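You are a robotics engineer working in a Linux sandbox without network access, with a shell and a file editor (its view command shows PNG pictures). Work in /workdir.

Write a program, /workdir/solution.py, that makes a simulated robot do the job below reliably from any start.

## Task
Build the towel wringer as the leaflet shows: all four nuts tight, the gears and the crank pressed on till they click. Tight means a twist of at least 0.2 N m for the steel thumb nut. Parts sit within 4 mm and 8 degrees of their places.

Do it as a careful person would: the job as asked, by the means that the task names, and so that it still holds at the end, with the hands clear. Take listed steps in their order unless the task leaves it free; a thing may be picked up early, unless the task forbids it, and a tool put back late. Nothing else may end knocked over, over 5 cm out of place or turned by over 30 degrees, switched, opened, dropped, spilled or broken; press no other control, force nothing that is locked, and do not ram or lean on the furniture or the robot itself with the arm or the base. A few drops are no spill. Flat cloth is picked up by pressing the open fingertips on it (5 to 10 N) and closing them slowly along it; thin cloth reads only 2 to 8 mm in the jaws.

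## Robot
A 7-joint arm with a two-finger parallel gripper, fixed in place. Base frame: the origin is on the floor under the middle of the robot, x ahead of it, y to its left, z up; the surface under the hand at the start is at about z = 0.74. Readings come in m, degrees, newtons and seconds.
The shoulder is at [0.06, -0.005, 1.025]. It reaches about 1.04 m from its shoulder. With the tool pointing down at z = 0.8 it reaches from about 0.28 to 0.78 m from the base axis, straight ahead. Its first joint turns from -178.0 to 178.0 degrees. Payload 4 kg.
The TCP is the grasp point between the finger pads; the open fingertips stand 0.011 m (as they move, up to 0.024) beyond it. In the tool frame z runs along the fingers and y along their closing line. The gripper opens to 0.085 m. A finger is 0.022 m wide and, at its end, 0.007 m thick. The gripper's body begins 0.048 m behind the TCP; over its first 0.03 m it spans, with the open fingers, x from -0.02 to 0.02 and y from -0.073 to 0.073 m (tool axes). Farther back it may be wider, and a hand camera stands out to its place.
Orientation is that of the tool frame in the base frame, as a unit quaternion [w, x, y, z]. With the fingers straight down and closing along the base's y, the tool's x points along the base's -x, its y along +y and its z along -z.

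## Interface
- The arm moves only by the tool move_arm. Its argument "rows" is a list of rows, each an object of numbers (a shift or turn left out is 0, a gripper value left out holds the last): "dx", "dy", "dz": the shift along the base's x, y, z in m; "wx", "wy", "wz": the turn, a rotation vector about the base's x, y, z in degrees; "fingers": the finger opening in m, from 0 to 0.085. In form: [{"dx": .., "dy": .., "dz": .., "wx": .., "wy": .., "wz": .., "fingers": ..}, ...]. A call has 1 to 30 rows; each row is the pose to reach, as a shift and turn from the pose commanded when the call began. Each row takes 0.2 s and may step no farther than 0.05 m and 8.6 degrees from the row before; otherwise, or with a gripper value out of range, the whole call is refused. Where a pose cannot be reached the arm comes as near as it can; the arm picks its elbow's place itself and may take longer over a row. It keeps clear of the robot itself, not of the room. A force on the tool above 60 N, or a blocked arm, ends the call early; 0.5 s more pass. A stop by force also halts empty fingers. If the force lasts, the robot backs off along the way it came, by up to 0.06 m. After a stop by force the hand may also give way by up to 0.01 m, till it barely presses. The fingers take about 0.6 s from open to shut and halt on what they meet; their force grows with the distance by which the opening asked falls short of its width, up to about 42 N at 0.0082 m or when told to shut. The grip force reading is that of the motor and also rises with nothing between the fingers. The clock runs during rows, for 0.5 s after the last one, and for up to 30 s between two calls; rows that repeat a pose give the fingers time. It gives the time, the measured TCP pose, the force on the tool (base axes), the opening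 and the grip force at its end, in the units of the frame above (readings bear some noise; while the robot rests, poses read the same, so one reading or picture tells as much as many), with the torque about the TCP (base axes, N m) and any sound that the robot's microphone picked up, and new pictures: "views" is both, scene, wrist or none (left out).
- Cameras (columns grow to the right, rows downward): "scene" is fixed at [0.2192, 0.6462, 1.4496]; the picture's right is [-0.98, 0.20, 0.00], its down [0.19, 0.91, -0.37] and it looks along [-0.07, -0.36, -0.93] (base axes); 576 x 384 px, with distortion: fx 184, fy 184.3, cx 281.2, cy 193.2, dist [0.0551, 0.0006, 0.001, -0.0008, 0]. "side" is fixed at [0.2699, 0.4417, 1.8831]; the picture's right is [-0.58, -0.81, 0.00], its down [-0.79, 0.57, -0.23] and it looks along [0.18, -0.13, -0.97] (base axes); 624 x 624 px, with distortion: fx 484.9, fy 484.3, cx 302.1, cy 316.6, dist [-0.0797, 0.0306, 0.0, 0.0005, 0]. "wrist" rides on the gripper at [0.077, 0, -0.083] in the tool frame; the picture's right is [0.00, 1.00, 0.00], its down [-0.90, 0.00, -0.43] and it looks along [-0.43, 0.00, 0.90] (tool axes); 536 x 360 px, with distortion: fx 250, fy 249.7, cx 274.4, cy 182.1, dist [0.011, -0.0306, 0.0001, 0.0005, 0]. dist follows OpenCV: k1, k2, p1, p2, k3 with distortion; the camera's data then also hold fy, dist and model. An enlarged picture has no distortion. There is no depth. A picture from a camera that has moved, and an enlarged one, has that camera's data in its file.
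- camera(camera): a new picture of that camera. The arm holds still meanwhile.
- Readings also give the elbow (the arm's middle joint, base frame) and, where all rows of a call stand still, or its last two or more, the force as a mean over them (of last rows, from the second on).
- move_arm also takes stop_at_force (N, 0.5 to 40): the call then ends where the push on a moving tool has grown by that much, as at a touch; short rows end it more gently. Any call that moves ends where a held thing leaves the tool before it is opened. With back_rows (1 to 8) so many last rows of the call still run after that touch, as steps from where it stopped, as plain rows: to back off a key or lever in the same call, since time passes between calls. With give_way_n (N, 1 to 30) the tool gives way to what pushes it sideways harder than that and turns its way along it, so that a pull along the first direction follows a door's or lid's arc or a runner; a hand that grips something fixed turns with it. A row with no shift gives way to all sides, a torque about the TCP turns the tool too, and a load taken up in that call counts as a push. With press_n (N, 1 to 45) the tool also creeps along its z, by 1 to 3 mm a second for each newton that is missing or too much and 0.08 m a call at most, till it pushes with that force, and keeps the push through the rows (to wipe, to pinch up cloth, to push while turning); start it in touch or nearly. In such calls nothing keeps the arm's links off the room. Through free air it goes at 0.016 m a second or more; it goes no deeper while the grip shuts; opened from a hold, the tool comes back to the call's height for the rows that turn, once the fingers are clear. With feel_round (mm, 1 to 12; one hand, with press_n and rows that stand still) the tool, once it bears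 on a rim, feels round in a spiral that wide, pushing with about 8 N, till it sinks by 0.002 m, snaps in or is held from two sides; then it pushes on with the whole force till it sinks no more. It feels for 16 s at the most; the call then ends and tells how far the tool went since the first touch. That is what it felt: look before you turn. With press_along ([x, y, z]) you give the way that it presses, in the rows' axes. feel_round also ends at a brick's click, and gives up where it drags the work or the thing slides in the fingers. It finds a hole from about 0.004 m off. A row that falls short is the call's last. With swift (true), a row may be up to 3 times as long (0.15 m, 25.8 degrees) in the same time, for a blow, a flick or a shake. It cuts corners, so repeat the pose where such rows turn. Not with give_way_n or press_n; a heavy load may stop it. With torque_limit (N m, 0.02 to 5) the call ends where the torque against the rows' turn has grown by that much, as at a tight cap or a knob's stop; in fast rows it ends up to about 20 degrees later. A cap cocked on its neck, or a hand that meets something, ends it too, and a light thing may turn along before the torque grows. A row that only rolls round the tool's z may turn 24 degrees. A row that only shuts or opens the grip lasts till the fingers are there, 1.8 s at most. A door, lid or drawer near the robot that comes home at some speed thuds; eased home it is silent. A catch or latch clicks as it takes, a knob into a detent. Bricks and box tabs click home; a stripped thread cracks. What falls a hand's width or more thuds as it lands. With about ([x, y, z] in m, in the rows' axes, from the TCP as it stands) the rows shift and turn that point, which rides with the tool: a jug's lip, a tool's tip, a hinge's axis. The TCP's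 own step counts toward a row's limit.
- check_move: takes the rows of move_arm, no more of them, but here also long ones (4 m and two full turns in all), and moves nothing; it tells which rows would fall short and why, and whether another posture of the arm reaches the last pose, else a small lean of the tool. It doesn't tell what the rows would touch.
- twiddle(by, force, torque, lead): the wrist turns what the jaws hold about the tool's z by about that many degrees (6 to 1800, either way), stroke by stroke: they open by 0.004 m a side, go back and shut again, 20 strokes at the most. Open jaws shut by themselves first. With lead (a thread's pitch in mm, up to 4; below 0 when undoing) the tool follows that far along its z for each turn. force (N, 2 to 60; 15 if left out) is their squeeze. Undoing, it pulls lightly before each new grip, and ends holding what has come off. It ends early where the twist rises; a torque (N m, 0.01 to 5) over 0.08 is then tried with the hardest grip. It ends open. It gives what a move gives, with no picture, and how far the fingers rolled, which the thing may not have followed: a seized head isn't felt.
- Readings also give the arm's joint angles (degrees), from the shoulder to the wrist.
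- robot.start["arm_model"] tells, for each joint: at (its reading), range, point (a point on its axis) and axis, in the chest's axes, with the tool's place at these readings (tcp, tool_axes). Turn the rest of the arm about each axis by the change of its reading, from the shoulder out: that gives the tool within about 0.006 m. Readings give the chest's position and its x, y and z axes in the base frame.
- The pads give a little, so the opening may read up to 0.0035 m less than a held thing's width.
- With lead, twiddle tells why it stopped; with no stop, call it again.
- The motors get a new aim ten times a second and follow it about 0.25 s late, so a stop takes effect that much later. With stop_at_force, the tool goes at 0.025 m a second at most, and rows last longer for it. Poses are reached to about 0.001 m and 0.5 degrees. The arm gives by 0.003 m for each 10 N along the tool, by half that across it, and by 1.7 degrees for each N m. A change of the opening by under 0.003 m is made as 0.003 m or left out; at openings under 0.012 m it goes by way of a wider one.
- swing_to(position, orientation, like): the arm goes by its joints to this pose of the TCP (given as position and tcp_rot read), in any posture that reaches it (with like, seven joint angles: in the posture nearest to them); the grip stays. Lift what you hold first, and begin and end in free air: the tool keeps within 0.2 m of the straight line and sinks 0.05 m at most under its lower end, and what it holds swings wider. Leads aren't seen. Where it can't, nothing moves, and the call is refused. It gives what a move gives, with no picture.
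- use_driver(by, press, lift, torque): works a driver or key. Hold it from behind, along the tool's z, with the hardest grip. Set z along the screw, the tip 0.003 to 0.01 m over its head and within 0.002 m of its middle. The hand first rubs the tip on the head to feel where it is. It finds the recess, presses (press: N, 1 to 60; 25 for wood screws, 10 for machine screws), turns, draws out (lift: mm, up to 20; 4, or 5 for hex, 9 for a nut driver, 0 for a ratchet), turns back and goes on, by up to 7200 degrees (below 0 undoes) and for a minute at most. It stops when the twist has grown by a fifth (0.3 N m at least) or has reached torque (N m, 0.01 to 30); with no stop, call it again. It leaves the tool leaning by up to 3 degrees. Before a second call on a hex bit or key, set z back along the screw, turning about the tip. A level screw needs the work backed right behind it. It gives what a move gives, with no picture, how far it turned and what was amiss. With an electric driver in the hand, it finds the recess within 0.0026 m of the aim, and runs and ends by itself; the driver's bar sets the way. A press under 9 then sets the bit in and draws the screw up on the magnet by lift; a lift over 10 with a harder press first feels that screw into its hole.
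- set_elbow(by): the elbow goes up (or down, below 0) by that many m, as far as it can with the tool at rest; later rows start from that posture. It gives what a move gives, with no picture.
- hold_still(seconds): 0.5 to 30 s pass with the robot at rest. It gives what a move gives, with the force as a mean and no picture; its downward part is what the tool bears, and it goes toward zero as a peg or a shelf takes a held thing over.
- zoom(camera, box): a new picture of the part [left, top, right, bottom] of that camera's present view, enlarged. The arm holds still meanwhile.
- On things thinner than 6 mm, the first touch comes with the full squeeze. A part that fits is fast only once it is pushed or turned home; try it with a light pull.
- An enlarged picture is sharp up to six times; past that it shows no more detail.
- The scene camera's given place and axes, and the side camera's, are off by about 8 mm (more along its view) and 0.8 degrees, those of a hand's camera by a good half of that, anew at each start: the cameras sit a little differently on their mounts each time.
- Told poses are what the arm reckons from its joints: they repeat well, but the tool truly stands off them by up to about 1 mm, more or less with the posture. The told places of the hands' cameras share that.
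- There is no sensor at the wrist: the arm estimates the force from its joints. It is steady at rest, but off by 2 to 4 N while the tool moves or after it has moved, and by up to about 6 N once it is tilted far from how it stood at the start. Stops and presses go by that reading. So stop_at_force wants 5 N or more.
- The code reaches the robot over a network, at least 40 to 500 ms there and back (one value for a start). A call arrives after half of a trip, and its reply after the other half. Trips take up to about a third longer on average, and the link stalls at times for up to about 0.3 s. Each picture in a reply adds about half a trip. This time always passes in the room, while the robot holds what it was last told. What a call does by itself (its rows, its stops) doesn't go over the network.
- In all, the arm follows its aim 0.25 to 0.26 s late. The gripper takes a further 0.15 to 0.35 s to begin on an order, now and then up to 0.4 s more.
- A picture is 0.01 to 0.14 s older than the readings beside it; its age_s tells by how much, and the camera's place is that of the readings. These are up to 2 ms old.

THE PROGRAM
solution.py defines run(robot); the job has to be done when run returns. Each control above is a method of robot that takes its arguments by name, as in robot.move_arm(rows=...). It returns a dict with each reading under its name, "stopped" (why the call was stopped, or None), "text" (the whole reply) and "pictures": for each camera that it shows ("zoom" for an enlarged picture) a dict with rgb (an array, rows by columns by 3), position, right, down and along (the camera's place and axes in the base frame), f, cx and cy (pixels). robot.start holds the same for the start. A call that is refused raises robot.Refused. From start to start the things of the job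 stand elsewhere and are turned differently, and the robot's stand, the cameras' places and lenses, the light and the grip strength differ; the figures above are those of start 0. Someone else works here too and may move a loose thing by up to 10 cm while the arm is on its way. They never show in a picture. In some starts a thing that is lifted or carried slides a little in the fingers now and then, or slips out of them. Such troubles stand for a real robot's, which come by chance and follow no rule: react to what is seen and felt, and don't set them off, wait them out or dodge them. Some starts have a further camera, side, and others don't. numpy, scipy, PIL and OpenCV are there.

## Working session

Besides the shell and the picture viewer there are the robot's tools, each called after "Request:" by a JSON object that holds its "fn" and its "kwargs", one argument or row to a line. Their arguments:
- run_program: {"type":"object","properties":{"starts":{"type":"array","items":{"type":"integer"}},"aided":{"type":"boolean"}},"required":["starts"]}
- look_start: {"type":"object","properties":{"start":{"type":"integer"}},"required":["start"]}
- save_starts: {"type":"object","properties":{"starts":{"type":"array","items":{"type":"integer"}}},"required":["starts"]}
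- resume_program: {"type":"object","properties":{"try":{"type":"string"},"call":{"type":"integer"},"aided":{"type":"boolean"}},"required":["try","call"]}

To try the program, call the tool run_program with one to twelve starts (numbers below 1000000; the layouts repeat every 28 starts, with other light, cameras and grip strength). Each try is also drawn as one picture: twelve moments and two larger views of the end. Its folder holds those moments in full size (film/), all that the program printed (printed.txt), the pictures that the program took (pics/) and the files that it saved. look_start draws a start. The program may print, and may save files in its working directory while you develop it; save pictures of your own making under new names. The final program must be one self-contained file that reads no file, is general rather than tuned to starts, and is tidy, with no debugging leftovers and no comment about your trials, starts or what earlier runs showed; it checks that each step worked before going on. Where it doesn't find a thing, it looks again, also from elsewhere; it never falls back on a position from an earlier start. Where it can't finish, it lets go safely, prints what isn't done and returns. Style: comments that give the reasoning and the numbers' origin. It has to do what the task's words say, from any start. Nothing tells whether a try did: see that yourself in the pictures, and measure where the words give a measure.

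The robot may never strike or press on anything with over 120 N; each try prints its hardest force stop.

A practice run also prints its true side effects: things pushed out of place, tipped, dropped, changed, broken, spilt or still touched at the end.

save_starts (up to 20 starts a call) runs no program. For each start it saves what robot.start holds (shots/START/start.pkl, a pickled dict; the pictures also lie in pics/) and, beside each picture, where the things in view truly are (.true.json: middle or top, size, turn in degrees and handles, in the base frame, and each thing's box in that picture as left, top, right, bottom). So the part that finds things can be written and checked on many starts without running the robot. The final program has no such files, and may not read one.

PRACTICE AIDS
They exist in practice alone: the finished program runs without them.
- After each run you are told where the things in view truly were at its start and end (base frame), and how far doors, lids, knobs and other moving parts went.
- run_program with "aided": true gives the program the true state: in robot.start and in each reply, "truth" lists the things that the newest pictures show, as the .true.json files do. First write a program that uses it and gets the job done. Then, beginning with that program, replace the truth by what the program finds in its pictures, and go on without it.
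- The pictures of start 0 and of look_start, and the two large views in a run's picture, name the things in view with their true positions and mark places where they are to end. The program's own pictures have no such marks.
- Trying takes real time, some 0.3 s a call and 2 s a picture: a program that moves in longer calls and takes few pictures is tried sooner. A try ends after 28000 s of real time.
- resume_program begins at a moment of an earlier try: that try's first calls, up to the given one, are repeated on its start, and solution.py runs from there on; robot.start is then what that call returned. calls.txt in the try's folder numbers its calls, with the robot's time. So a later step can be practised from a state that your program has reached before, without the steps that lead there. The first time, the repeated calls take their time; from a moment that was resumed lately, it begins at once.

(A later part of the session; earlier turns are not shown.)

View /workdir/runs/034_start86/film.png

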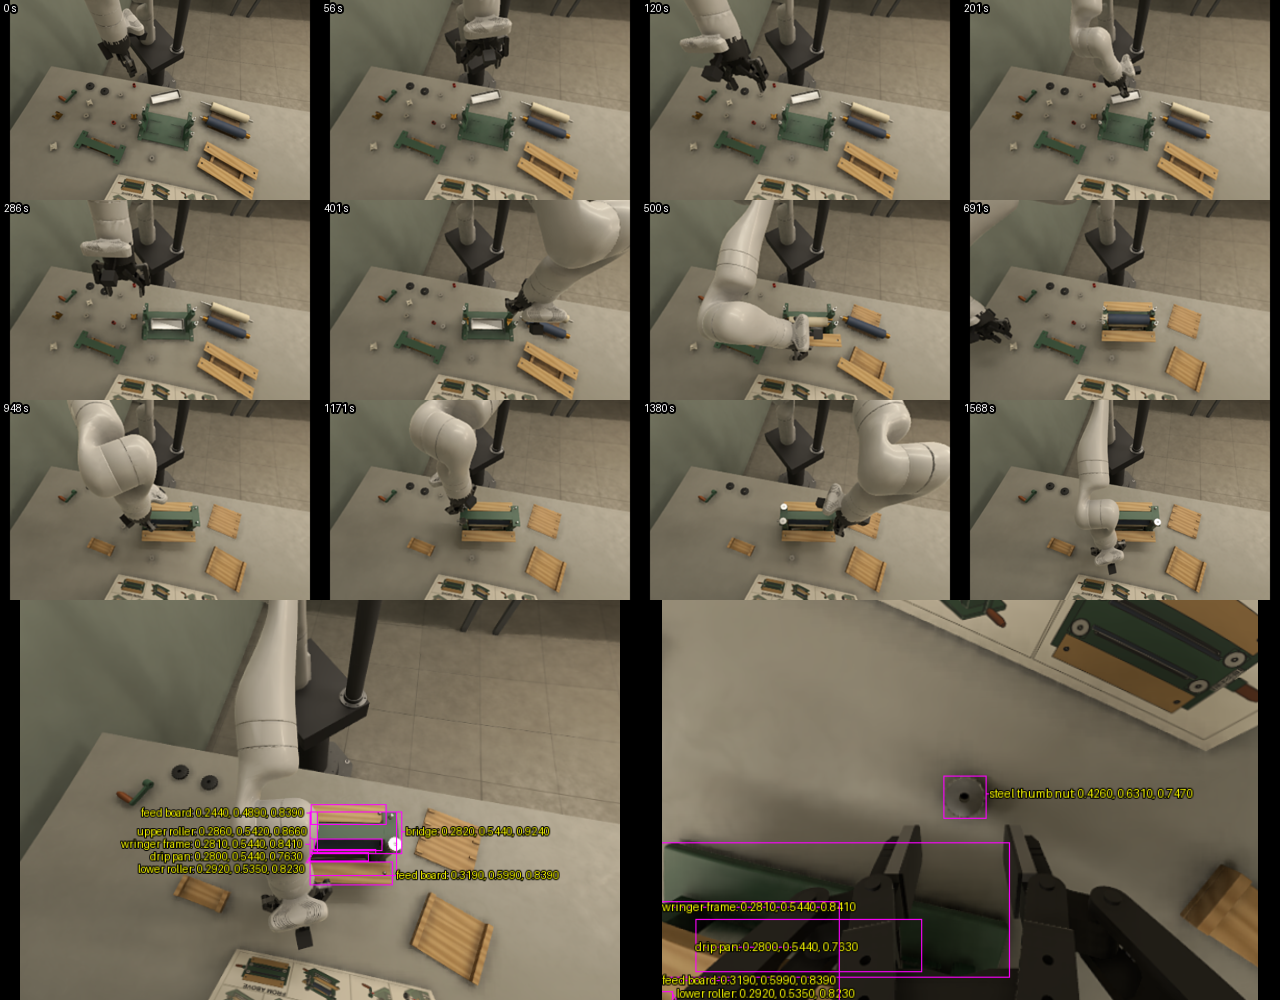

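```bash
cd /workdir && ls && wc -l src/*.py && cat mk.sh devhead.py body.py rbody.py res.py ev.sh lg.sh
```

```text
ba.py
base0.py
body.py
cal.py
cands.py
d1.txt
d2.txt
dev.py
devhead.py
dry
dry.py
dry.sh
dry_all.txt
ed.py
ev.sh
fitframe.py
fitparts.py
holds.py
insp.py
lay.py
lg.sh
log.txt
ls_truth.py
m.jpg
m1.jpg
m56_1.npy
m56_2.npy
mk.sh
mont.py
pics
pk.py
rbody.py
res.py
runs
scores.py
shots
solution.py
src
start0
t.py
top.py
top0.jpg
top1.jpg
topv.py
   184 src/a_geom.py
   247 src/b_view.py
   254 src/c_parts.py
   208 src/d_arm.py
   114 src/e_scene.py
   296 src/f_grasp.py
   349 src/g_look.py
   161 src/h_work.py
   428 src/i_build.py
  2241 total
cd /workdir; cat src/*.py devhead.py body.py > solution.py


# ---- development only ----
import pickle, time, traceback
np.set_printoptions(precision=2,suppress=True,linewidth=220)
LOG=open('log.txt','w')
def log(*a): print(*a,file=LOG,flush=True)
SKIP=('stopped','text','time_s','position','tcp_rot','wrist_force','torque','width','grasp_force','elbow','chest position','chest axes','truth','pictures',"joints allow a turn about the tool's z of",'arm_model','joint angles')
class Rec:
    def __init__(s,r): s.r=r;s.start=r.start;s.Refused=r.Refused;s.n=0;s.meta=[];s.last=r.start;s.t0=time.time()
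    def __getattr__(s,name):
        def f(**kw):
            s.n+=1;k={a:(len(b) if a=='rows' else np.round(b,2).tolist() if isinstance(b,(list,float)) else b) for a,b in kw.items() if a not in('position','orientation','camera','box')}
            try: r=getattr(s.r,name)(**kw)
            except s.Refused as e: log('  #%d'%s.n,name,k,'REFUSED',e);raise
            if name in('camera','zoom'):
                c={a:b for a,b in list(r['pictures'].values())[0].items() if a!='rgb'}
                c.update(q=np.array(s.last['joint angles']),p=np.array(s.last['position']),R=Rotation.from_quat(np.roll(s.last['tcp_rot'],-1)).as_matrix(),width=s.last['width'],truth=r.get('truth'),call=s.n,name=name)
                s.meta.append(c);pickle.dump(s.meta,open('meta.pkl','wb'));log('  #%d'%s.n,name,'pic',len(s.meta)-1)
            else:
                s.last=r
                log('  #%d'%s.n,name,k,'t',r['time_s'],np.array(r['position'])*1e3,'F',r['wrist_force'],'w %.1f'%(r['width']*1e3),r['grasp_force'],'q',np.round(r['joint angles']).astype(int).tolist(),r['stopped'] or '',{a:b for a,b in r.items() if a not in SKIP} or '')
            return r
        return f
import base64, io, zlib
NAMED={k.name:k for k in KINDS};NAMED.update({'fx'+k.name:s for k,s in FIXTURES.items()});NAMED.update({'seat%d'%i:s for i,s in enumerate(SEATS)})
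def dump_state(w):
    class P(pickle.Pickler):
        def persistent_id(s,o):
            if o is w.robot:return 'robot'
            if isinstance(o,type) and globals().get(o.__name__) is o and o.__module__==Thing.__module__:return 'cls'+o.__name__
            for n,k in NAMED.items():
                if k is o:return n
    w.lens.rgb=None
    b=io.BytesIO();P(b).dump(w);return base64.b64encode(zlib.compress(b.getvalue())).decode()
def load_state(s,robot):
    class U(pickle.Unpickler):
        def persistent_load(s,n):return robot if n=='robot' else globals().get(n[3:],Fitter) if n.startswith('cls') else NAMED[n]
    w=U(io.BytesIO(zlib.decompress(base64.b64decode(s)))).load()
    if not hasattr(w.arm,'offsets'):w.arm.offsets=np.zeros(7)
    return w
def checkpoint(w,tag):
    open('state_%s.txt'%tag,'w').write('%d %s'%(w.robot.n,dump_state(w)));log('== checkpoint',tag,'call',w.robot.n,'real %.0f'%(time.time()-w.robot.t0))
def job(w,first_seat=-1,last=19):
    try:
        if first_seat<0: w.persist(w.look_round);checkpoint(w,'survey')
        for i in range(max(first_seat,0),last):
            if i==1: w.persist(w.set_frame_handy);checkpoint(w,'handy')
            w.persist(w.build_in,SEATS[i]);checkpoint(w,'s%d'%i)
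        w.stand_clear();w.picture();log('ALL DONE')
    except Exception: log(traceback.format_exc())
def run(robot): job(Fitter(Rec(robot)))
def run(robot):
    w=resume(robot);w.arm.reply=robot.start;w.arm.aim=w.arm.pose
    t=w.scene.of(PAN)[0];t.pose=shift(*w.arm.pose[:3,3])
    try: w.find_again(t)
    except Exception: log(traceback.format_exc())
    job(w,0,1)
import sys,glob
# usage: res.py run start tag  -> builds solution.py that resumes there
d=glob.glob('/workdir/runs/%03d_start%s*'%(int(sys.argv[1]),sys.argv[2]))[0]
n,s=open(d+'/state_%s.txt'%sys.argv[3]).read().split()
src=''.join(open(f).read() for f in sorted(glob.glob('/workdir/src/*.py'))+['/workdir/devhead.py','/workdir/body.py'])
src+='\nSTATE=%r\ndef resume(robot):\n    robot=Rec(robot);robot.n=%s;w=load_state(STATE,robot);w.__class__=globals().get("Dev",Fitter);w.filled=getattr(w,"filled",{});return w\n'%(s,n)+open('/workdir/rbody.py').read()
open('/workdir/solution.py','w').write(src);compile(src,'s','exec');print(d.split('/')[-1],n)
# usage: ev.sh run : events per start
for d in /workdir/runs/$(printf %03d $1)_start*; do echo "#### $(basename $d) $(grep -c SLID $d/log.txt) slid"; awk '/^== checkpoint/{last=$3} /^take /{n=$2" "$3} /TROUBLE|NOT SEATED|SLID|FELT|ALL DONE|Error|^slide|frame again|crack|thud|left the tool|missing \[.+\]|REFUSED/{l=$0; gsub(/ +/," ",l); if(l~/left the tool/) l=$1" "$2" LEFT THE TOOL"; if(l~/REFUSED/) l=$1" "$2" REFUSED"; if($0~/thud/) l=l" THUD"; if($0~/crack/) l=$1" CRACK"; print "  "NR" >"last" ("n") "substr(l,1,120)}' $d/log.txt; done
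# usage: lg.sh run [start] : compact log
d=$(ls -d /workdir/runs/$(printf %03d $1)_start${2:-*} | head -1)
sed -E "s/ q \[[^]]*\]//; s/move_arm/mv/; s/'stop_at_force'/saf/; s/\{'rows': /{/; s/\{'like': [^}]*\}//; s/.mean force.: \[[^]]*\]//; s/; the commanded pose is now the measured one.*//; s/the force on the tool changed.*/touch/; s/ +/ /g" $d/log.txt | cut -c1-${W:-200}
```

```bash
cd /workdir && cat src/a_geom.py src/b_view.py
```

```text
import copy
import itertools
from collections import namedtuple
from functools import cached_property, lru_cache
from operator import itemgetter

import cv2
import numpy as np
from scipy.spatial import ConvexHull
from scipy.spatial.transform import Rotation

# ---------------------------------------------------------------------------------------------
# Geometry. Lengths are in mm, angles in degrees, poses are 4 x 4 matrices.
# ---------------------------------------------------------------------------------------------

X, Y, Z = np.eye(3)
inv = np.linalg.inv
norm = np.linalg.norm
first = itemgetter(0)


def unit(v):
    return v / np.maximum(norm(v, axis=-1, keepdims=True), 1e-12)


def shift(x=0.0, y=0.0, z=0.0):
    pose = np.eye(4)
    pose[:3, 3] = x, y, z
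    return pose


def turn(rotvec, about=(0, 0, 0)):
    pose = np.eye(4)
    pose[:3, :3] = cv2.Rodrigues(np.radians(np.asarray(rotvec, float)))[0]
    pose[:3, 3] = about - pose[:3, :3] @ about
    return pose


def rotvec_of(pose):
    return Rotation.from_matrix(pose[:3, :3]).as_rotvec(degrees=True)


def apply(pose, points):
    return np.asarray(points, float) @ pose[:3, :3].T + pose[:3, 3]


def from_axes(x, y, z, origin):
    u, _, vt = np.linalg.svd(np.column_stack([x, y, z]))
    pose = shift(*origin)
    pose[:3, :3] = u @ vt
    return pose


def heading(v):
    return np.degrees(np.arctan2(v[1], v[0]))


def levelled(pose):
    """The pose that stands level at z = 0 under this one."""
    return shift(*pose[:2, 3]) @ turn(heading(pose[:, 0]) * Z)


def wrap(angle, period=360):
    return (angle + period / 2) % period - period / 2


def angle_between(a, b):
    return np.degrees(np.arccos(np.clip(unit(a) @ unit(b), -1, 1)))


def across(v):
    """Two unit vectors at right angles to v (or to each row of v) and to each other."""
    a = unit(np.cross(v, np.eye(3)[np.argmin(np.abs(v), axis=-1)]))
    return a, np.cross(unit(v), a)


class Box:
    """A cuboid between the given x, y and z limits."""

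    def __init__(self, xs, ys, zs):
        self.low, self.high = np.sort(np.array([xs, ys, zs], float)).T
        self.planes = np.column_stack([np.r_[np.eye(3), -np.eye(3)], np.r_[self.high, -self.low]])
        self.corners = np.array(list(itertools.product(*zip(self.low, self.high))))

    def edges(self, step):
        for a, b in itertools.combinations(self.corners, 2):
            if np.count_nonzero(a != b) == 1:
                yield line(a, b, step)

    def limbs(self, eye, step):
        return []


class Rod:
    """A cylinder or cut cone from point a to point b."""

    def __init__(self, a, b, radius, end_radius=None):
        self.a, self.b = np.array(a, float), np.array(b, float)
        self.ra, self.rb = radius, radius if end_radius is None else end_radius
        self.axis = unit(self.b - self.a)
        self.slope = (self.ra - self.rb) / norm(self.b - self.a)
        # For hiding and touching it counts as the inscribed twelve-sided prism.
        out = ring((0, 0, 0), self.axis, 1, np.inf)[0]
        sides = unit(out + self.slope * self.axis)
        reach = np.sum(sides * (self.a + out * self.ra * np.cos(np.pi / 12)), axis=1)
        self.planes = np.r_[np.column_stack([sides, reach]),
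                            [np.r_[self.axis, self.axis @ self.b]],
                            [np.r_[-self.axis, -self.axis @ self.a]]]
        self.corners = np.r_[self.a + out * self.ra, self.b + out * self.rb]

    def edges(self, step):
        return [ring(self.a, self.axis, self.ra, step), ring(self.b, self.axis, self.rb, step)]

    def limbs(self, eye, step):
        """The two lines along which the sight from eye grazes the mantle."""
        along = (eye - self.a) @ self.axis
        side = eye - self.a - along * self.axis
        cos = (self.ra - self.slope * along) / max(norm(side), 1e-6)
        if abs(cos) > 0.95:
            return []
        outs = [cos * unit(side) + sign * np.sqrt(1 - cos ** 2) * np.cross(self.axis, unit(side))
                for sign in (1, -1)]
        return [line(self.a + out * self.ra, self.b + out * self.rb, step) for out in outs]


def line(a, b, step):
    """Points about step apart on a straight edge, and its direction at each."""
    count = max(1, round(norm(b - a) / step))
    return a + np.outer((np.arange(count) + 0.5) / count, b - a), np.tile(unit(b - a), (count, 1))


def ring(centre, axis, radius, step):
    """Points about step apart on a circle (twelve at least), and its direction at each."""
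    u, v = across(np.asarray(axis, float))
    angles = np.linspace(0, 2 * np.pi, max(12, round(2 * np.pi * radius / step)), endpoint=False)
    out = np.outer(np.cos(angles), u) + np.outer(np.sin(angles), v)
    return centre + radius * out, np.cross(axis, out)


class Shape:
    """A rigid thing: a union of convex solids, and the rims (centre, axis, radius) of its holes."""

    def __init__(self, solids, rims=(), step=2.0):
        self.solids, self.step = solids, step
        self.corners = np.vstack([s.corners for s in solids])
        self.centre = (self.corners.min(0) + self.corners.max(0)) / 2
        self.half = self.corners.max(0) - self.centre
        self.radius = norm(self.corners - self.centre, axis=1).max()
        self.planes = np.vstack([s.planes for s in solids])
        self.first_plane = np.cumsum([0] + [len(s.planes) for s in solids[:-1]])
        points, tangents = map(np.vstack, zip(*[e for s in solids for e in s.edges(step)]))
        # Where half of a small circle round an edge is solid, it is only a seam in a flat face;
        # where all of it is, the edge is buried.
        u, v = across(tangents)
        solid = sum(self.distance(points + 0.2 * (np.cos(a) * u + np.sin(a) * v)) < 0
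                    for a in (np.arange(8) + 0.5) * np.pi / 4)
        real = (solid != 4) & (solid != 8)
        pieces = [(points[real], tangents[real])] + [ring(*rim, step / 2) for rim in rims]
        self.points, self.tangents = map(np.vstack, zip(*pieces))
        self.feelers = np.vstack([self.corners, points[real][::max(1, int(4 / step))]])

    def distance(self, points):
        """A lower bound on each point's distance from the shape; below 0 inside."""
        heights = points @ self.planes[:, :3].T - self.planes[:, 3]
        return np.maximum.reduceat(heights, self.first_plane, axis=1).min(axis=1)

    def hides(self, eye, points, grow=-0.1):
        """Which of the sight lines from eye to the points pass through the (grown) shape."""
        sights = unit(points - eye)
        if norm(np.cross(sights, self.centre - eye), axis=1).min() > self.radius + 2 * grow:
            return np.zeros(len(points), bool)
        room = self.planes[:, 3] + grow - self.planes[:, :3] @ eye
        rate = (points - eye) @ self.planes[:, :3].T
        cut = room / np.where(np.abs(rate) < 1e-9, 1e-9, rate)
        enter = np.maximum.reduceat(np.where(rate <= -1e-9, cut, 0), self.first_plane, axis=1)
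        leave = np.minimum.reduceat(np.where(rate > -1e-9, cut, 1), self.first_plane, axis=1)
        return (np.maximum(enter, 0) < np.minimum(leave, 1)).any(axis=1)

    def outline(self, eye):
        """The edge points and their directions that show from eye, all in the shape's axes."""
        limbs = [limb for s in self.solids for limb in s.limbs(eye, self.step)]
        points, tangents = map(np.vstack, zip((self.points, self.tangents), *limbs))
        shown = ~self.hides(eye, points)
        return points[shown], tangents[shown]


# ---------------------------------------------------------------------------------------------
# Pictures, and fitting shapes to their edges.
# ---------------------------------------------------------------------------------------------

# Each material's log(red / green) and log(blue / green), less those of the grey table, and the
# spread about that. Taken against the table, they hold in light of any colour.
HUES = {"green": (-0.35, -0.13, 0.09), "blue": (-0.14, 0.30, 0.09), "wood": (0.17, -0.32, 0.09),
        "brass": (0.32, -0.80, 0.25), "red": (0.75, -0.05, 0.17), "brown": (0.45, -0.30, 0.13),
        "grey": (-0.01, 0.04, 0.13)}


def table_colour(pictures):
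    """The commonest colour above the fingers: the median of an ever closer choice of pixels."""
    pixels = np.vstack([rgb[:240:4, ::4].reshape(-1, 3) for rgb in pictures]) + 1.0
    for _ in range(3):
        off = np.log(pixels / np.median(pixels, axis=0))
        off = norm(off - 0.8 * off.mean(axis=1, keepdims=True), axis=1)     # shade counts little
        pixels = pixels[off <= np.percentile(off, 70)]
    return np.median(pixels, axis=0)


class View:
    """A picture without distortion, and its camera.

    white is the table's colour. The told place of the camera is corrected by mount in its own
    axes, and by error, which comes from the arm's joints, in the room's.
    """

    def __init__(self, picture, white, mount=np.eye(4), error=np.eye(4)):
        self.rgb, self.white = np.ascontiguousarray(picture["rgb"], np.uint8), white
        self.size = np.array(self.rgb.shape[1::-1])
        self.told = from_axes(picture["right"], picture["down"], picture["along"],
                              1000 * np.asarray(picture["position"]))
        self.pose = error @ self.told @ mount
        self.focal = np.array([picture["f"], picture.get("fy", picture["f"])])
        # The told centre counts from the corner of the first pixel, arrays from its middle.
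        self.middle = np.array([picture["cx"], picture["cy"]]) - 0.5
        if np.any(picture.get("dist", 0)):
            lens = np.vstack([np.column_stack([np.diag(self.focal), self.middle]), Z])
            maps = cv2.initUndistortRectifyMap(lens, np.array(picture["dist"], float), None, lens,
                                               self.rgb.shape[1::-1], cv2.CV_32FC1)
            self.rgb = cv2.remap(self.rgb, *maps, cv2.INTER_CUBIC, borderMode=cv2.BORDER_REPLICATE)
        self.hand = []          # (shape, pose) of the fingers and of what they hold
        self.blockers = []      # (shape, pose) of whatever else may hide things
        self.paints = {}

    @property
    def eye(self):
        return self.pose[:3, 3]

    @cached_property
    def halved(self):
        """This view at half the size, in which large things are found sooner."""
        (f, fy), (cx, cy) = self.focal / 2, (self.middle + 0.5) / 2
        picture = dict(zip(("right", "down", "along"), self.pose[:3].T), f=f, fy=fy, cx=cx, cy=cy,
                       rgb=cv2.resize(self.rgb, None, fx=0.5, fy=0.5, interpolation=cv2.INTER_AREA),
                       position=self.eye / 1000)
        return View(picture, self.white)

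    @cached_property
    def tones(self):
        """Brightness and two colour differences; the root evens out edges in light and shade."""
        mix = np.float32([[1 / 3, 1 / 3, 1 / 3], [0.8, -0.8, 0], [0.4, 0.4, -0.8]])
        return 22 * np.sqrt(cv2.GaussianBlur(self.rgb.astype(np.float32), (0, 0), 0.8) + 10) @ mix.T

    @cached_property
    def grain(self):
        """The edge strength that the camera's noise alone gives."""
        rows = self.tones[::12]
        return 0.75 * np.median(norm(rows[:, 2:] - rows[:, :-2], axis=2))

    @cached_property
    def edge_maps(self):
        """For normals at 0, 22.5, ... degrees: how clear (0-1) an edge lies within a pixel."""
        down, right = np.gradient(self.tones, axis=(0, 1))
        slopes = [norm(np.float32(np.cos(a)) * right + np.float32(np.sin(a)) * down, axis=2)
                  for a in np.arange(8) * np.pi / 8]
        maps = []
        for k, slope in enumerate(slopes):
            crest = (slope / (cv2.dilate(slope, np.ones((3, 3))) + 1e-6)) ** 3
            strength = np.maximum(slope - 1.5 * slopes[k - 4] - self.grain, 0)
            maps.append(cv2.dilate(crest * strength / (strength + 1.5), np.ones((3, 3))))
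        return np.stack(maps)

    def paint(self, name):
        """How much (0-1) each pixel looks like a material."""
        if name not in self.paints:
            rgb = np.log(cv2.GaussianBlur(self.rgb / self.white, (0, 0), 0.7) + 0.02)
            *hue, spread = HUES.get(name, HUES["grey"])
            seen = rgb[..., ::2] - rgb[..., 1:2]
            depth = np.clip(seen @ hue / np.dot(hue, hue), 0.7, 1.6)    # paler in glare
            like = np.exp(-0.5 * (norm(seen - depth[..., None] * hue, axis=2) / spread) ** 3)
            if name == "print":
                like = np.clip(cv2.blur(self.edge_maps.max(0), (31, 31)) * 3 - 0.3, 0, 1)
            elif name not in HUES:
                # Colourless things differ from the table round them in brightness alone.
                span = self.focal[0] * (0.05 if name == "hole" else 0.6)
                small = cv2.resize(self.rgb, None, fx=min(1, 25 / span), fy=min(1, 25 / span),
                                   interpolation=cv2.INTER_AREA)
                around = cv2.resize(cv2.medianBlur(small, int(min(span, 25)) | 1), tuple(self.size))
                bright = np.mean(rgb - np.log(around / self.white + 0.02), axis=2)
                like = {"white": like * np.clip(bright / 0.15, 0, 1),
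                        "black": np.sqrt(like) * np.clip(-bright / 0.25 - 1, 0, 1),
                        "hole": np.clip(-bright / 0.25 - 0.2, 0, 1)}[name]
            self.paints[name] = like.astype(np.float32)
        return self.paints[name]

    def project(self, points):
        local = (np.asarray(points, float) - self.eye) @ self.pose[:3, :3]
        return self.middle + self.focal * local[..., :2] / np.maximum(local[..., 2:], 1.0)

    def on_level(self, pixels, height):
        xy = (np.reshape(pixels, (-1, 2)) - self.middle) / self.focal
        rays = np.column_stack([xy, np.ones(len(xy))]) @ self.pose[:3, :3].T
        return self.eye + rays * ((height - self.eye[2]) / np.minimum(rays[:, 2:], -1e-3))

    def scale(self, point):
        """Pixels per mm at a point."""
        return self.focal[0] / max((point - self.eye) @ self.pose[:3, 2], 50)

    def covers(self, pixels, margin=0):
        return np.all((pixels >= margin) & (pixels <= self.size - 1 - margin), axis=-1)

    def sees(self, points, margin=4):
        """Which points are in the picture and not behind a blocker."""
        seen = self.covers(self.project(points), margin)
        for shape, pose in self.hand + self.blockers:
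            if seen.any():
                back = inv(pose)
                seen[seen] = ~shape.hides(apply(back, self.eye), apply(back, points[seen]), 1.0)
        return seen

    def silhouette(self, bodies, height):
        """A mask of the pixels that show those pieces of some bodies that rise above a height."""
        mask = np.zeros(self.rgb.shape[:2], np.uint8)
        for shape, pose in bodies:
            for solid in shape.solids:
                corners = apply(pose, solid.corners)
                if corners[:, 2].max() > height:
                    pixels = self.project(corners).clip(-2e4, 2e4).round().astype(np.int32)
                    cv2.fillConvexPoly(mask, cv2.convexHull(pixels), 1)
        return cv2.dilate(mask, np.ones((3, 3))) > 0

    def trace(self, shape, pose):
        """The shape's edge points that show here: in the room, as pixels, and their normals."""
        points, tangents = shape.outline(apply(inv(pose), self.eye))
        points, tangents = apply(pose, points), tangents @ pose[:3, :3].T
        end_on = np.abs(np.sum(tangents * unit(points - self.eye), axis=1)) > 0.97
        points, tangents = points[~end_on], tangents[~end_on]
        pixels = self.project(points)
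        return points, pixels, unit(self.project(points + tangents) - pixels)[:, ::-1] * (1, -1)

    def find_edges(self, pixels, normals, reach):
        """The offsets of the three best edges along each normal, and how clear each is (0-1)."""
        steps = np.arange(-reach - 2, reach + 3)[None, :, None]
        profile = 0
        for side in (-1.5, 0, 1.5):
            at = (pixels + side * normals[:, ::-1] * (1, -1))[:, None] + steps * normals[:, None]
            profile = profile + cv2.remap(self.tones, at.astype(np.float32), None,
                                          cv2.INTER_LINEAR, borderMode=cv2.BORDER_REPLICATE)
        strength = norm(profile[:, 2:] - profile[:, :-2], axis=2) / 6
        left, mid, right = strength[:, :-2], strength[:, 1:-1], strength[:, 2:]
        peaks = np.where((mid >= left) & (mid > right), np.maximum(mid - self.grain, 0), 0)
        offsets = np.arange(-reach, reach + 1) + np.clip(
            0.5 * (right - left) / np.maximum(2 * mid - left - right, 1e-6), -0.5, 0.5)
        best = np.argsort(-peaks, axis=1)[:, :3]
        peaks = np.take_along_axis(peaks, best, 1)
        clear = peaks / (peaks + 1.5) * np.sqrt(peaks / np.maximum(peaks[:, :1], 1e-6))
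        return np.take_along_axis(offsets, best, 1), clear


class Match:
    """The edges that a view shows within reach (mm) of a shape's outline."""

    def __init__(self, view, shape, pose, reach):
        points, pixels, normals = view.trace(shape, pose)
        seen = view.sees(points)
        self.view, self.points, self.shown = view, points[seen], seen.mean()
        if seen.any():
            self.slopes = np.column_stack([
                np.sum((view.project(self.points + 0.1 * axis) - pixels[seen]) * normals[seen], 1)
                for axis in (X, Y, Z)]) * 10
            self.reach = max(2.5, reach * view.scale(self.points.mean(0)))
            self.offsets, self.clear = view.find_edges(pixels[seen], normals[seen],
                                                       int(np.ceil(self.reach)))

    def rates(self, basis):
        """How many pixels each point moves for a mm along, or a degree about, the basis' axes."""
        slopes = self.slopes @ basis[:3, :3]
        return np.hstack([slopes, np.radians(np.cross(apply(inv(basis), self.points), slopes))])

    def pull(self, moved, width):
        """Where the edges draw points that have moved so far, and with what weight.

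        Edges beyond about width * reach count as other things'. Neighbouring points share their
        errors, so a whole outline is weighed like 40 points.
        """
        spread = width * self.reach
        near = self.clear * np.exp(-0.5 * ((self.offsets - moved[:, None]) / spread) ** 2) + 1e-9
        total = near.sum(1)
        weight = total / (total + 0.5) / spread ** 2 * 40 / (len(total) + 40)
        return (near * self.offsets).sum(1) / total, weight

    def support(self):
        """For each point, how clear (0-1) an edge lies on it."""
        return np.max(self.clear * np.exp(-0.5 * (self.offsets / (0.35 * self.reach)) ** 2), axis=1)


def matches_of(views, shape, pose, reach):
    found = [Match(view, shape, pose, reach) for view in views]
    return [match for match in found if len(match.points)]


def settle(matches, rates, doubt, so_far):
    """The step of some unknowns that lays the outlines on the edges; doubt is their prior."""
    step = np.zeros(len(doubt))
    for width in (0.7, 0.5, 0.4, 0.3, 0.3, 0.25):
        normal, right = np.diag(1 / np.square(doubt)), -so_far / np.square(doubt)
        for match, rate in zip(matches, rates):
            goal, weight = match.pull(rate @ step, width)
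            normal += rate.T @ (rate * weight[:, None])
            right += rate.T @ (goal * weight)
        step = np.linalg.solve(normal, right)
    return step


def motion(step):
    return shift(*step[:3]) @ turn(step[3:])


def fit(views, shape, pose, doubt, reaches, basis=None):
    """Refine a pose on the views' edges; also gives the share of its outline that they bear out.

    doubt tells by how much it may be off, along and about the axes of basis (by default the
    room's axes at its middle); reaches tells how far edges are sought in each round.
    """
    basis = shift(*apply(pose, shape.centre)) if basis is None else basis
    local, moved = inv(basis) @ pose, np.zeros(6)
    for reach in reaches:
        matches = matches_of(views, shape, pose, reach)
        here = basis @ shift(*moved[:3])
        moved = moved + settle(matches, [m.rates(here) for m in matches], doubt, moved)
        pose = basis @ motion(moved) @ local
    support = [m.support() for m in matches_of(views, shape, pose, 1.2)]
    return pose, sum(s.sum() for s in support) / (sum(len(s) for s in support) + 10)
```

```bash
cd /workdir && cat src/c_parts.py
```

```text
# ---------------------------------------------------------------------------------------------
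# The kit. Sizes were measured by fitting these shapes to enlarged pictures from several sides.
# ---------------------------------------------------------------------------------------------

SIDES = (1, -1)
CORNERS = tuple(itertools.product(SIDES, SIDES))


def slab(half_x, half_y, bottom, top):
    return Box((-half_x, half_x), (-half_y, half_y), (bottom, top))


def mirrored(xs, ys, zs):
    """A box and those of its mirror images in x and y that differ from it."""
    spans = {(tuple(sorted(s * np.array(xs))), tuple(sorted(t * np.array(ys)))) for s, t in CORNERS}
    return [Box(x, y, zs) for x, y in sorted(spans)]


def lathe(*profile, at=(0, 0)):
    """A turned piece with the given (z, radius) profile."""
    return [Rod((*at, a[0]), (*at, b[0]), a[1], b[1])
            for a, b in zip(profile, profile[1:]) if a[0] != b[0]]


def holes(places, radius, *heights):
    return [((*place, z), Z, radius) for place in places for z in heights]


class Kind:
    """What is known of one kind of thing.

    body maps materials to the solids by which it is sought; the first one leads the search.
    details are further solids. period is the turn about its z that leaves it unchanged (0 if it
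    is round). It is laid out turned by laid, with its lowest point raised over the table; tipped
    lists the other turns in which it can come to rest, and wobble is the doubt about those. sure
    is the edge support from which it counts as seen: chance edges give up to 0.35, a well
    modelled thing 0.5 and more.
    """

    def __init__(self, name, count, body, details=(), rims=(), period=180, step=1.5,
                 laid=(0 * Z,), raised=0, tipped=(), wobble=0, skin=None, sure=0.42):
        self.name, self.count, self.period = name, count, period
        self.wobble, self.sure = wobble, sure
        solids = [solid for group in body.values() for solid in group]
        self.shape = Shape(solids + list(details), rims, step)
        self.rough = Shape(solids, rims, self.shape.radius / 7)
        self.skin = skin or {name: self.inside(group) for name, group in body.items()}
        self.anchor = np.mean(next(iter(self.skin.values())), axis=0)
        self.laid = [self.resting(turn(rotvec), raised) for rotvec in laid]
        self.rests = [self.resting(turn(rotvec), 0) for rotvec in (*laid, *tipped)]

    @staticmethod
    def inside(solids):
        shape = Shape(solids, step=100)
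        points = np.random.default_rng(0).uniform(shape.corners.min(0), shape.corners.max(0),
                                                  (1500, 3))
        return points[shape.distance(points) < -0.5][:30]

    def resting(self, pose, height):
        return shift(z=height - apply(pose, self.shape.corners)[:, 2].min()) @ pose


UPRIGHT_X, STUD_Y, PEG_Y = 100, 28, 66.1
STUDS = [(s * UPRIGHT_X, t * STUD_Y) for s, t in CORNERS]
PEGS = [(s * UPRIGHT_X, t * PEG_Y) for s, t in CORNERS]

FRAME = Kind(
    "frame", 1, step=4, sure=0.35,
    body={"green": [slab(125, 70, 0, 11), *mirrored((92.2, 107.8), (-35.6, 35.6), (1, 64.3)),
                    *mirrored((92.2, 107.8), (12.8, 35.6), (64.3, 152.5)),
                    *mirrored((92.2, 107.8), (35.6, 84.7), (84, 94.3))]},
    details=[*mirrored((82.8, 85.6), (-32, 32), (1, 14.3)),
             *mirrored((24.6, 82.8), (29.2, 32), (1, 14.3)),
             *[rod for at in STUDS for rod in
               lathe((152.5, 6), (180, 6), (180, 2.9), (200.5, 2.9), (202, 2), at=at)],
             *[rod for at in PEGS for rod in lathe((94.3, 2.8), (106, 2.8), (108, 1.6), at=at)]])
PAN = Kind(
    "drip pan", 1, step=2, tipped=(180 * X, 90 * X), sure=0.33,     # its edges are mere glints
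    body={"grey": [slab(76, 23, 0, 1.6), *mirrored((-76, 76), (25, 27), (1.6, 21)),
                   *mirrored((78, 80), (-23, 23), (1.6, 21))]})
BLOCK = Kind(
    "bearing block", 2, step=1, tipped=(90 * X, 90 * Y, 180 * X),
    body={"brass": [slab(11.35, 11.85, 0, 11.7), *mirrored((-11.35, 11.35), (6.7, 11.85), (11.7, 26)),
                    *mirrored((8.7, 11.35), (11.85, 16.9), (0, 26))]})
LOWER_ROLLER = Kind(
    "lower roller", 1, period=0, step=2, laid=(90 * Y,), raised=5.6,
    body={"white": lathe((-86, 22), (86, 22))},
    details=[*lathe((-113.5, 5.9), (-88, 5.9), (-88, 20), (-86, 22)),
             *lathe((86, 22), (88, 20), (88, 5.9), (113.5, 5.9), (113.5, 5), (127.5, 5),
                    (127.5, 4), (142.5, 4), (143.5, 3))])
UPPER_ROLLER = Kind(
    "upper roller", 1, period=0, step=2, laid=(90 * Y,), raised=5.6,
    body={"blue": lathe((-86, 22), (86, 22))},
    details=[*[rod for s in SIDES for rod in lathe(*[(s * z, r) for z, r in (
                 (86, 22), (88, 20), (88, 15), (90.3, 15), (90.3, 11.7), (109, 11.7), (109, 5.9),
                 (113.5, 5.9))])],
             *lathe((113.5, 5), (123.5, 5), (124.5, 4))])
BOARD = Kind(
    "feed board", 2, step=2, raised=18, body={"wood": [slab(113, 22, 0, 8)]},
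    rims=holes([(s * UPRIGHT_X, 0) for s in SIDES], 3.8, 0, 8))
SADDLE = Kind(
    "pressure saddle", 2, step=1, tipped=(90 * X, 90 * Y, 143 * X, 128 * Y, 180 * X),
    body={"white": [slab(11.4, 11.9, 4.7, 13.8), *mirrored((8.7, 11.4), (11.9, 16.9), (4.7, 13.8)),
                    *lathe((13.8, 4.9), (22, 4.9))]},
    details=[*mirrored((-8.6, 8.6), (8, 11.8), (0, 4.7)), *lathe((22, 4.9), (24, 3.5))])
SPRING = Kind(
    "spring", 2, period=0, step=1, raised=1, tipped=(90 * Y,),
    body={"red": lathe((1, 8.7), (25, 8.7))}, rims=holes([(0, 0)], 5.4, 1, 25))
BRIDGE = Kind(
    "bridge", 1, step=2, raised=18, rims=holes(STUDS, 3.9, 0, 8),
    body={"green": [slab(86.3, 16, 0, 8), *mirrored((86.3, 114), (-39.9, 39.9), (0, 8))]})
NUT = Kind(
    "thumb nut", 4, period=0, step=1, tipped=(90 * Y,),
    body={"grey": lathe((0, 12.5), (15, 12.35))}, rims=holes([(0, 0)], 3.3, 0, 15),
    skin={"hole": np.array([14 * Z]), "grey": ring(14 * Z, Z, 8, np.inf)[0]})
GEAR = Kind(
    "gear", 2, period=0, sure=0.3,      # its teeth are not modelled
    body={"black": lathe((0, 22.8), (10, 22.8))}, rims=holes([(0, 0)], 5.3, 0, 10))
CRANK = Kind(
    "crank", 1, period=360, laid=(90 * X, -90 * X, 0 * X), rims=holes([(0, 0)], 4.1, 0, 16),
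    wobble=(0, 0, 0.7, 3, 3, 0),        # it lies on its hub and its handle
    body={"brown": lathe((13, 9), (45, 9.4), at=(61, 0)),
          "green": [*lathe((0, 11), (16, 11)), Box((8, 61), (-7, 7), (0, 7))]},
    details=[*lathe((0, 7), (7, 7), (7, 6), (13, 9), at=(61, 0)),
             *lathe((45, 9.4), (56, 5.9), at=(61, 0))])

# The rollers look alike end for end but for these shaft ends, which take the gears.
SHAFT_ENDS = {LOWER_ROLLER: Shape(lathe((128, 4), (143, 4)), step=1),
              UPPER_ROLLER: Shape(lathe((120, 5), (124, 5)), step=1)}

# An A3 sheet that leans back by 30 degrees, ruled into three rows.
LEAFLET = Kind(
    "leaflet", 1, period=360, step=10, sure=0.3, laid=(60 * X,),
    body={"print": [Box((-210, 210), (0, 297), (-1.5, 0)), Box((-203, 203), (8, 94), (0, 0.2)),
                    Box((-203, 203), (181, 267), (0, 0.2))]},
    skin={"print": np.array([(x, y, 0) for x in range(-175, 176, 25) for y in (25, 70)])})

# What stays on the table, in the axes of the thing that it bears.
FIXTURES = {
    LEAFLET: Shape([Box((-210, 210), (0, 297), (-120, -2))], step=10),
    BRIDGE: Shape([slab(60, 24, -18, -14), *mirrored((47, 60), (-24, 24), (-14, 0))], step=4),
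    BOARD: Shape([slab(70, 38, -18, -15), *mirrored((57, 70), (-38, 38), (-14, 0))], step=4),
    **dict.fromkeys(SHAFT_ENDS, Shape([Box((14, 28), (-40, 40), (-68, 68))], step=4))}

# The large ones come first, as each find hides its pixels from the later searches.
KINDS = (FRAME, LEAFLET, BRIDGE, UPPER_ROLLER, LOWER_ROLLER, BOARD, CRANK, GEAR, BLOCK, SPRING,
         PAN, SADDLE, NUT)

# The doubt about the pose of a thing that lies on the table, and of one that fell on other things.
ON_TABLE, ASKEW = (5, 5, 0.01, 0.01, 0.01, 8), (5, 5, 6, 8, 8, 8)
# The heights of those: the frame's base, the laden racks, the boards, the posts and the bridge.
LEDGES = (12, 26, 103, 150, 188)


def scan(view, kind, rest, props=()):
    """Likely poses, with their scores, of a kind that lies as rest does, on one of props if given."""
    blockers = view.hand + view.blockers
    view = view.halved if kind.shape.radius > 100 else view
    anchor, foot = apply(rest, kind.anchor), apply(rest, kind.shape.corners)[:, 2].min()
    free = ~view.silhouette(blockers, foot + 2)
    scale = view.scale(view.on_level(view.middle, anchor[2])[0])
    material, points = next(iter(kind.skin.items()))
    girth = max(0.3, 0.3 * scale * np.median(np.std(points, axis=0)))
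    like = cv2.GaussianBlur(view.paint(material) * free, (0, 0), girth)
    # A thing's middle may be a bore or in shade, and the frame's covered by what is built in.
    like = cv2.morphologyEx(like, cv2.MORPH_DILATE if kind is FRAME else cv2.MORPH_CLOSE,
                            np.ones((1 + int((90 if kind is FRAME else 12) * scale),) * 2))
    edgy = cv2.GaussianBlur(view.edge_maps.max(0) * free, (0, 0), 0.4 * scale * kind.shape.radius)
    stride = 2 if len(points) > 1 else 1
    spots = view.on_level(
        stride * np.argwhere(((like > 0.45) & (edgy > 0.08))[::stride, ::stride])[:, ::-1],
        anchor[2])
    out = norm((spots - SHOULDER)[:, :2], axis=1)
    spots = spots[(out > 245) & (out < 1150)]      # past the robot's own stand, and not too far
    if props:
        spots = spots[np.min([shape.distance(apply(inv(pose), spots + (foot - anchor[2]) * Z))
                              for shape, pose in props], axis=0) < 5 + kind.shape.radius / 3]
    # What is hidden or outside the picture counts neither for nor much against a pose.
    layers = [np.where(free, layer, 0.2) for layer in view.edge_maps]
    layers += [np.where(free, view.paint(name), 0.3) for name in kind.skin]
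    layers = np.pad(np.float32(layers), ((0, 0), (1, 1), (1, 1)), constant_values=0.25)
    period = kind.period if abs(rest[2, 2]) > 0.99 else 360 if kind.period else 180
    yaws = np.arange(0, max(period, 1), np.degrees(2.5 / (scale * kind.shape.radius)))
    found = []
    # Within a tile the outline is seen from much the same side.
    tiles = (spots[:, :2] // 150) @ (1, 100)
    for tile in (spots[tiles == key] for key in np.unique(tiles)):
        moves = np.float32((tile - tile.mean(0)) @ view.pose[:3, :3]).T[:, :, None]

        def gather(points, layer):
            x, y, z = moves + np.float32((points - view.eye) @ view.pose[:3, :3]).T[:, None]
            column, row = (
                (along / z * np.float32(focal) + np.float32(middle + 1.5)).clip(0, int(size) + 1)
                .astype(np.int32) for along, focal, middle, size
                in zip((x, y), view.focal, view.middle, view.size))
            return layers.take((np.int32(layer) * layers.shape[1] + row) * layers.shape[2]
                               + column).mean(1)

        for yaw in yaws:
            pose = shift(*tile.mean(0)) @ turn(yaw * Z) @ shift(*-anchor) @ rest
            if kind is LEAFLET and abs(wrap(heading(pose[:, 1]) - heading(tile[0]))) > 50:
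                continue        # it stands facing the reader
            points, _, normals = view.trace(kind.rough, pose)
            some = slice(None, None, len(points) // 70 + 1)
            score = gather(points[some], np.round(heading(normals[some].T) / 22.5) % 8)
            for layer, skin in enumerate(kind.skin.values(), 8):
                score *= gather(apply(pose, skin), layer) ** (1 / len(kind.skin))
            found += [(score[k], tile[k], yaw)
                      for k in np.argsort(-score)[:max(3, 200 // len(yaws))] if score[k] > 0.08]
    peaks = []
    for score, spot, yaw in sorted(found, key=first, reverse=True):
        if all(norm(spot - other) > 15 or abs(wrap(yaw - turned, period or 1)) > 40
               for _, other, turned in peaks):
            peaks.append((score, spot, yaw))
            if len(peaks) == kind.count + 9:
                break
    return [(score, shift(*spot) @ turn(yaw * Z) @ shift(*-anchor) @ rest)
            for score, spot, yaw in peaks]


def likeness(views, kind, pose):
    """How well (0-1) the colours at a pose suit the kind."""
    shares = []
    for name, skin in kind.skin.items():
        values = []
        for view in views:
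            points = apply(pose, skin)
            column, row = view.project(points[view.sees(points)]).round().astype(int).T
            values += list(view.paint(name)[row, column])
        shares.append(np.mean(values) if values else 0.3)
    return np.prod(shares) ** (1 / len(shares))


def candidates(views, kind, rests, props=()):
    """Poses of a kind that the views bear out together, the best first, with their scores."""
    guesses = [(score, pose, index) for index, view in enumerate(views) for rest in rests
               for score, pose in scan(view, kind, rest, props)]
    if not guesses:
        return []
    scores, poses, sources = map(np.array, zip(*guesses))
    centres = (poses @ np.r_[kind.shape.centre, 1])[:, :3]
    near = norm(centres[:, None] - centres, axis=2) < 7 + kind.shape.radius / 15
    # What truly lies on the table turns up at the same spot in several views.
    votes = sum(np.max(near * scores * (sources == index), axis=1) for index in set(sources))
    chosen = []
    for k in np.argsort(-scores * np.sqrt(votes)):
        if near[k, chosen].sum() < 3 and len(chosen) < 8 + 5 * kind.count:
            chosen.append(k)
    found = [fit(views, kind.shape, pose, ASKEW if props else ON_TABLE, (6, 4, 2))
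             for pose in poses[chosen]]
    return sorted(((support * likeness(views, kind, pose), pose) for pose, support in found),
                  key=first, reverse=True)
```

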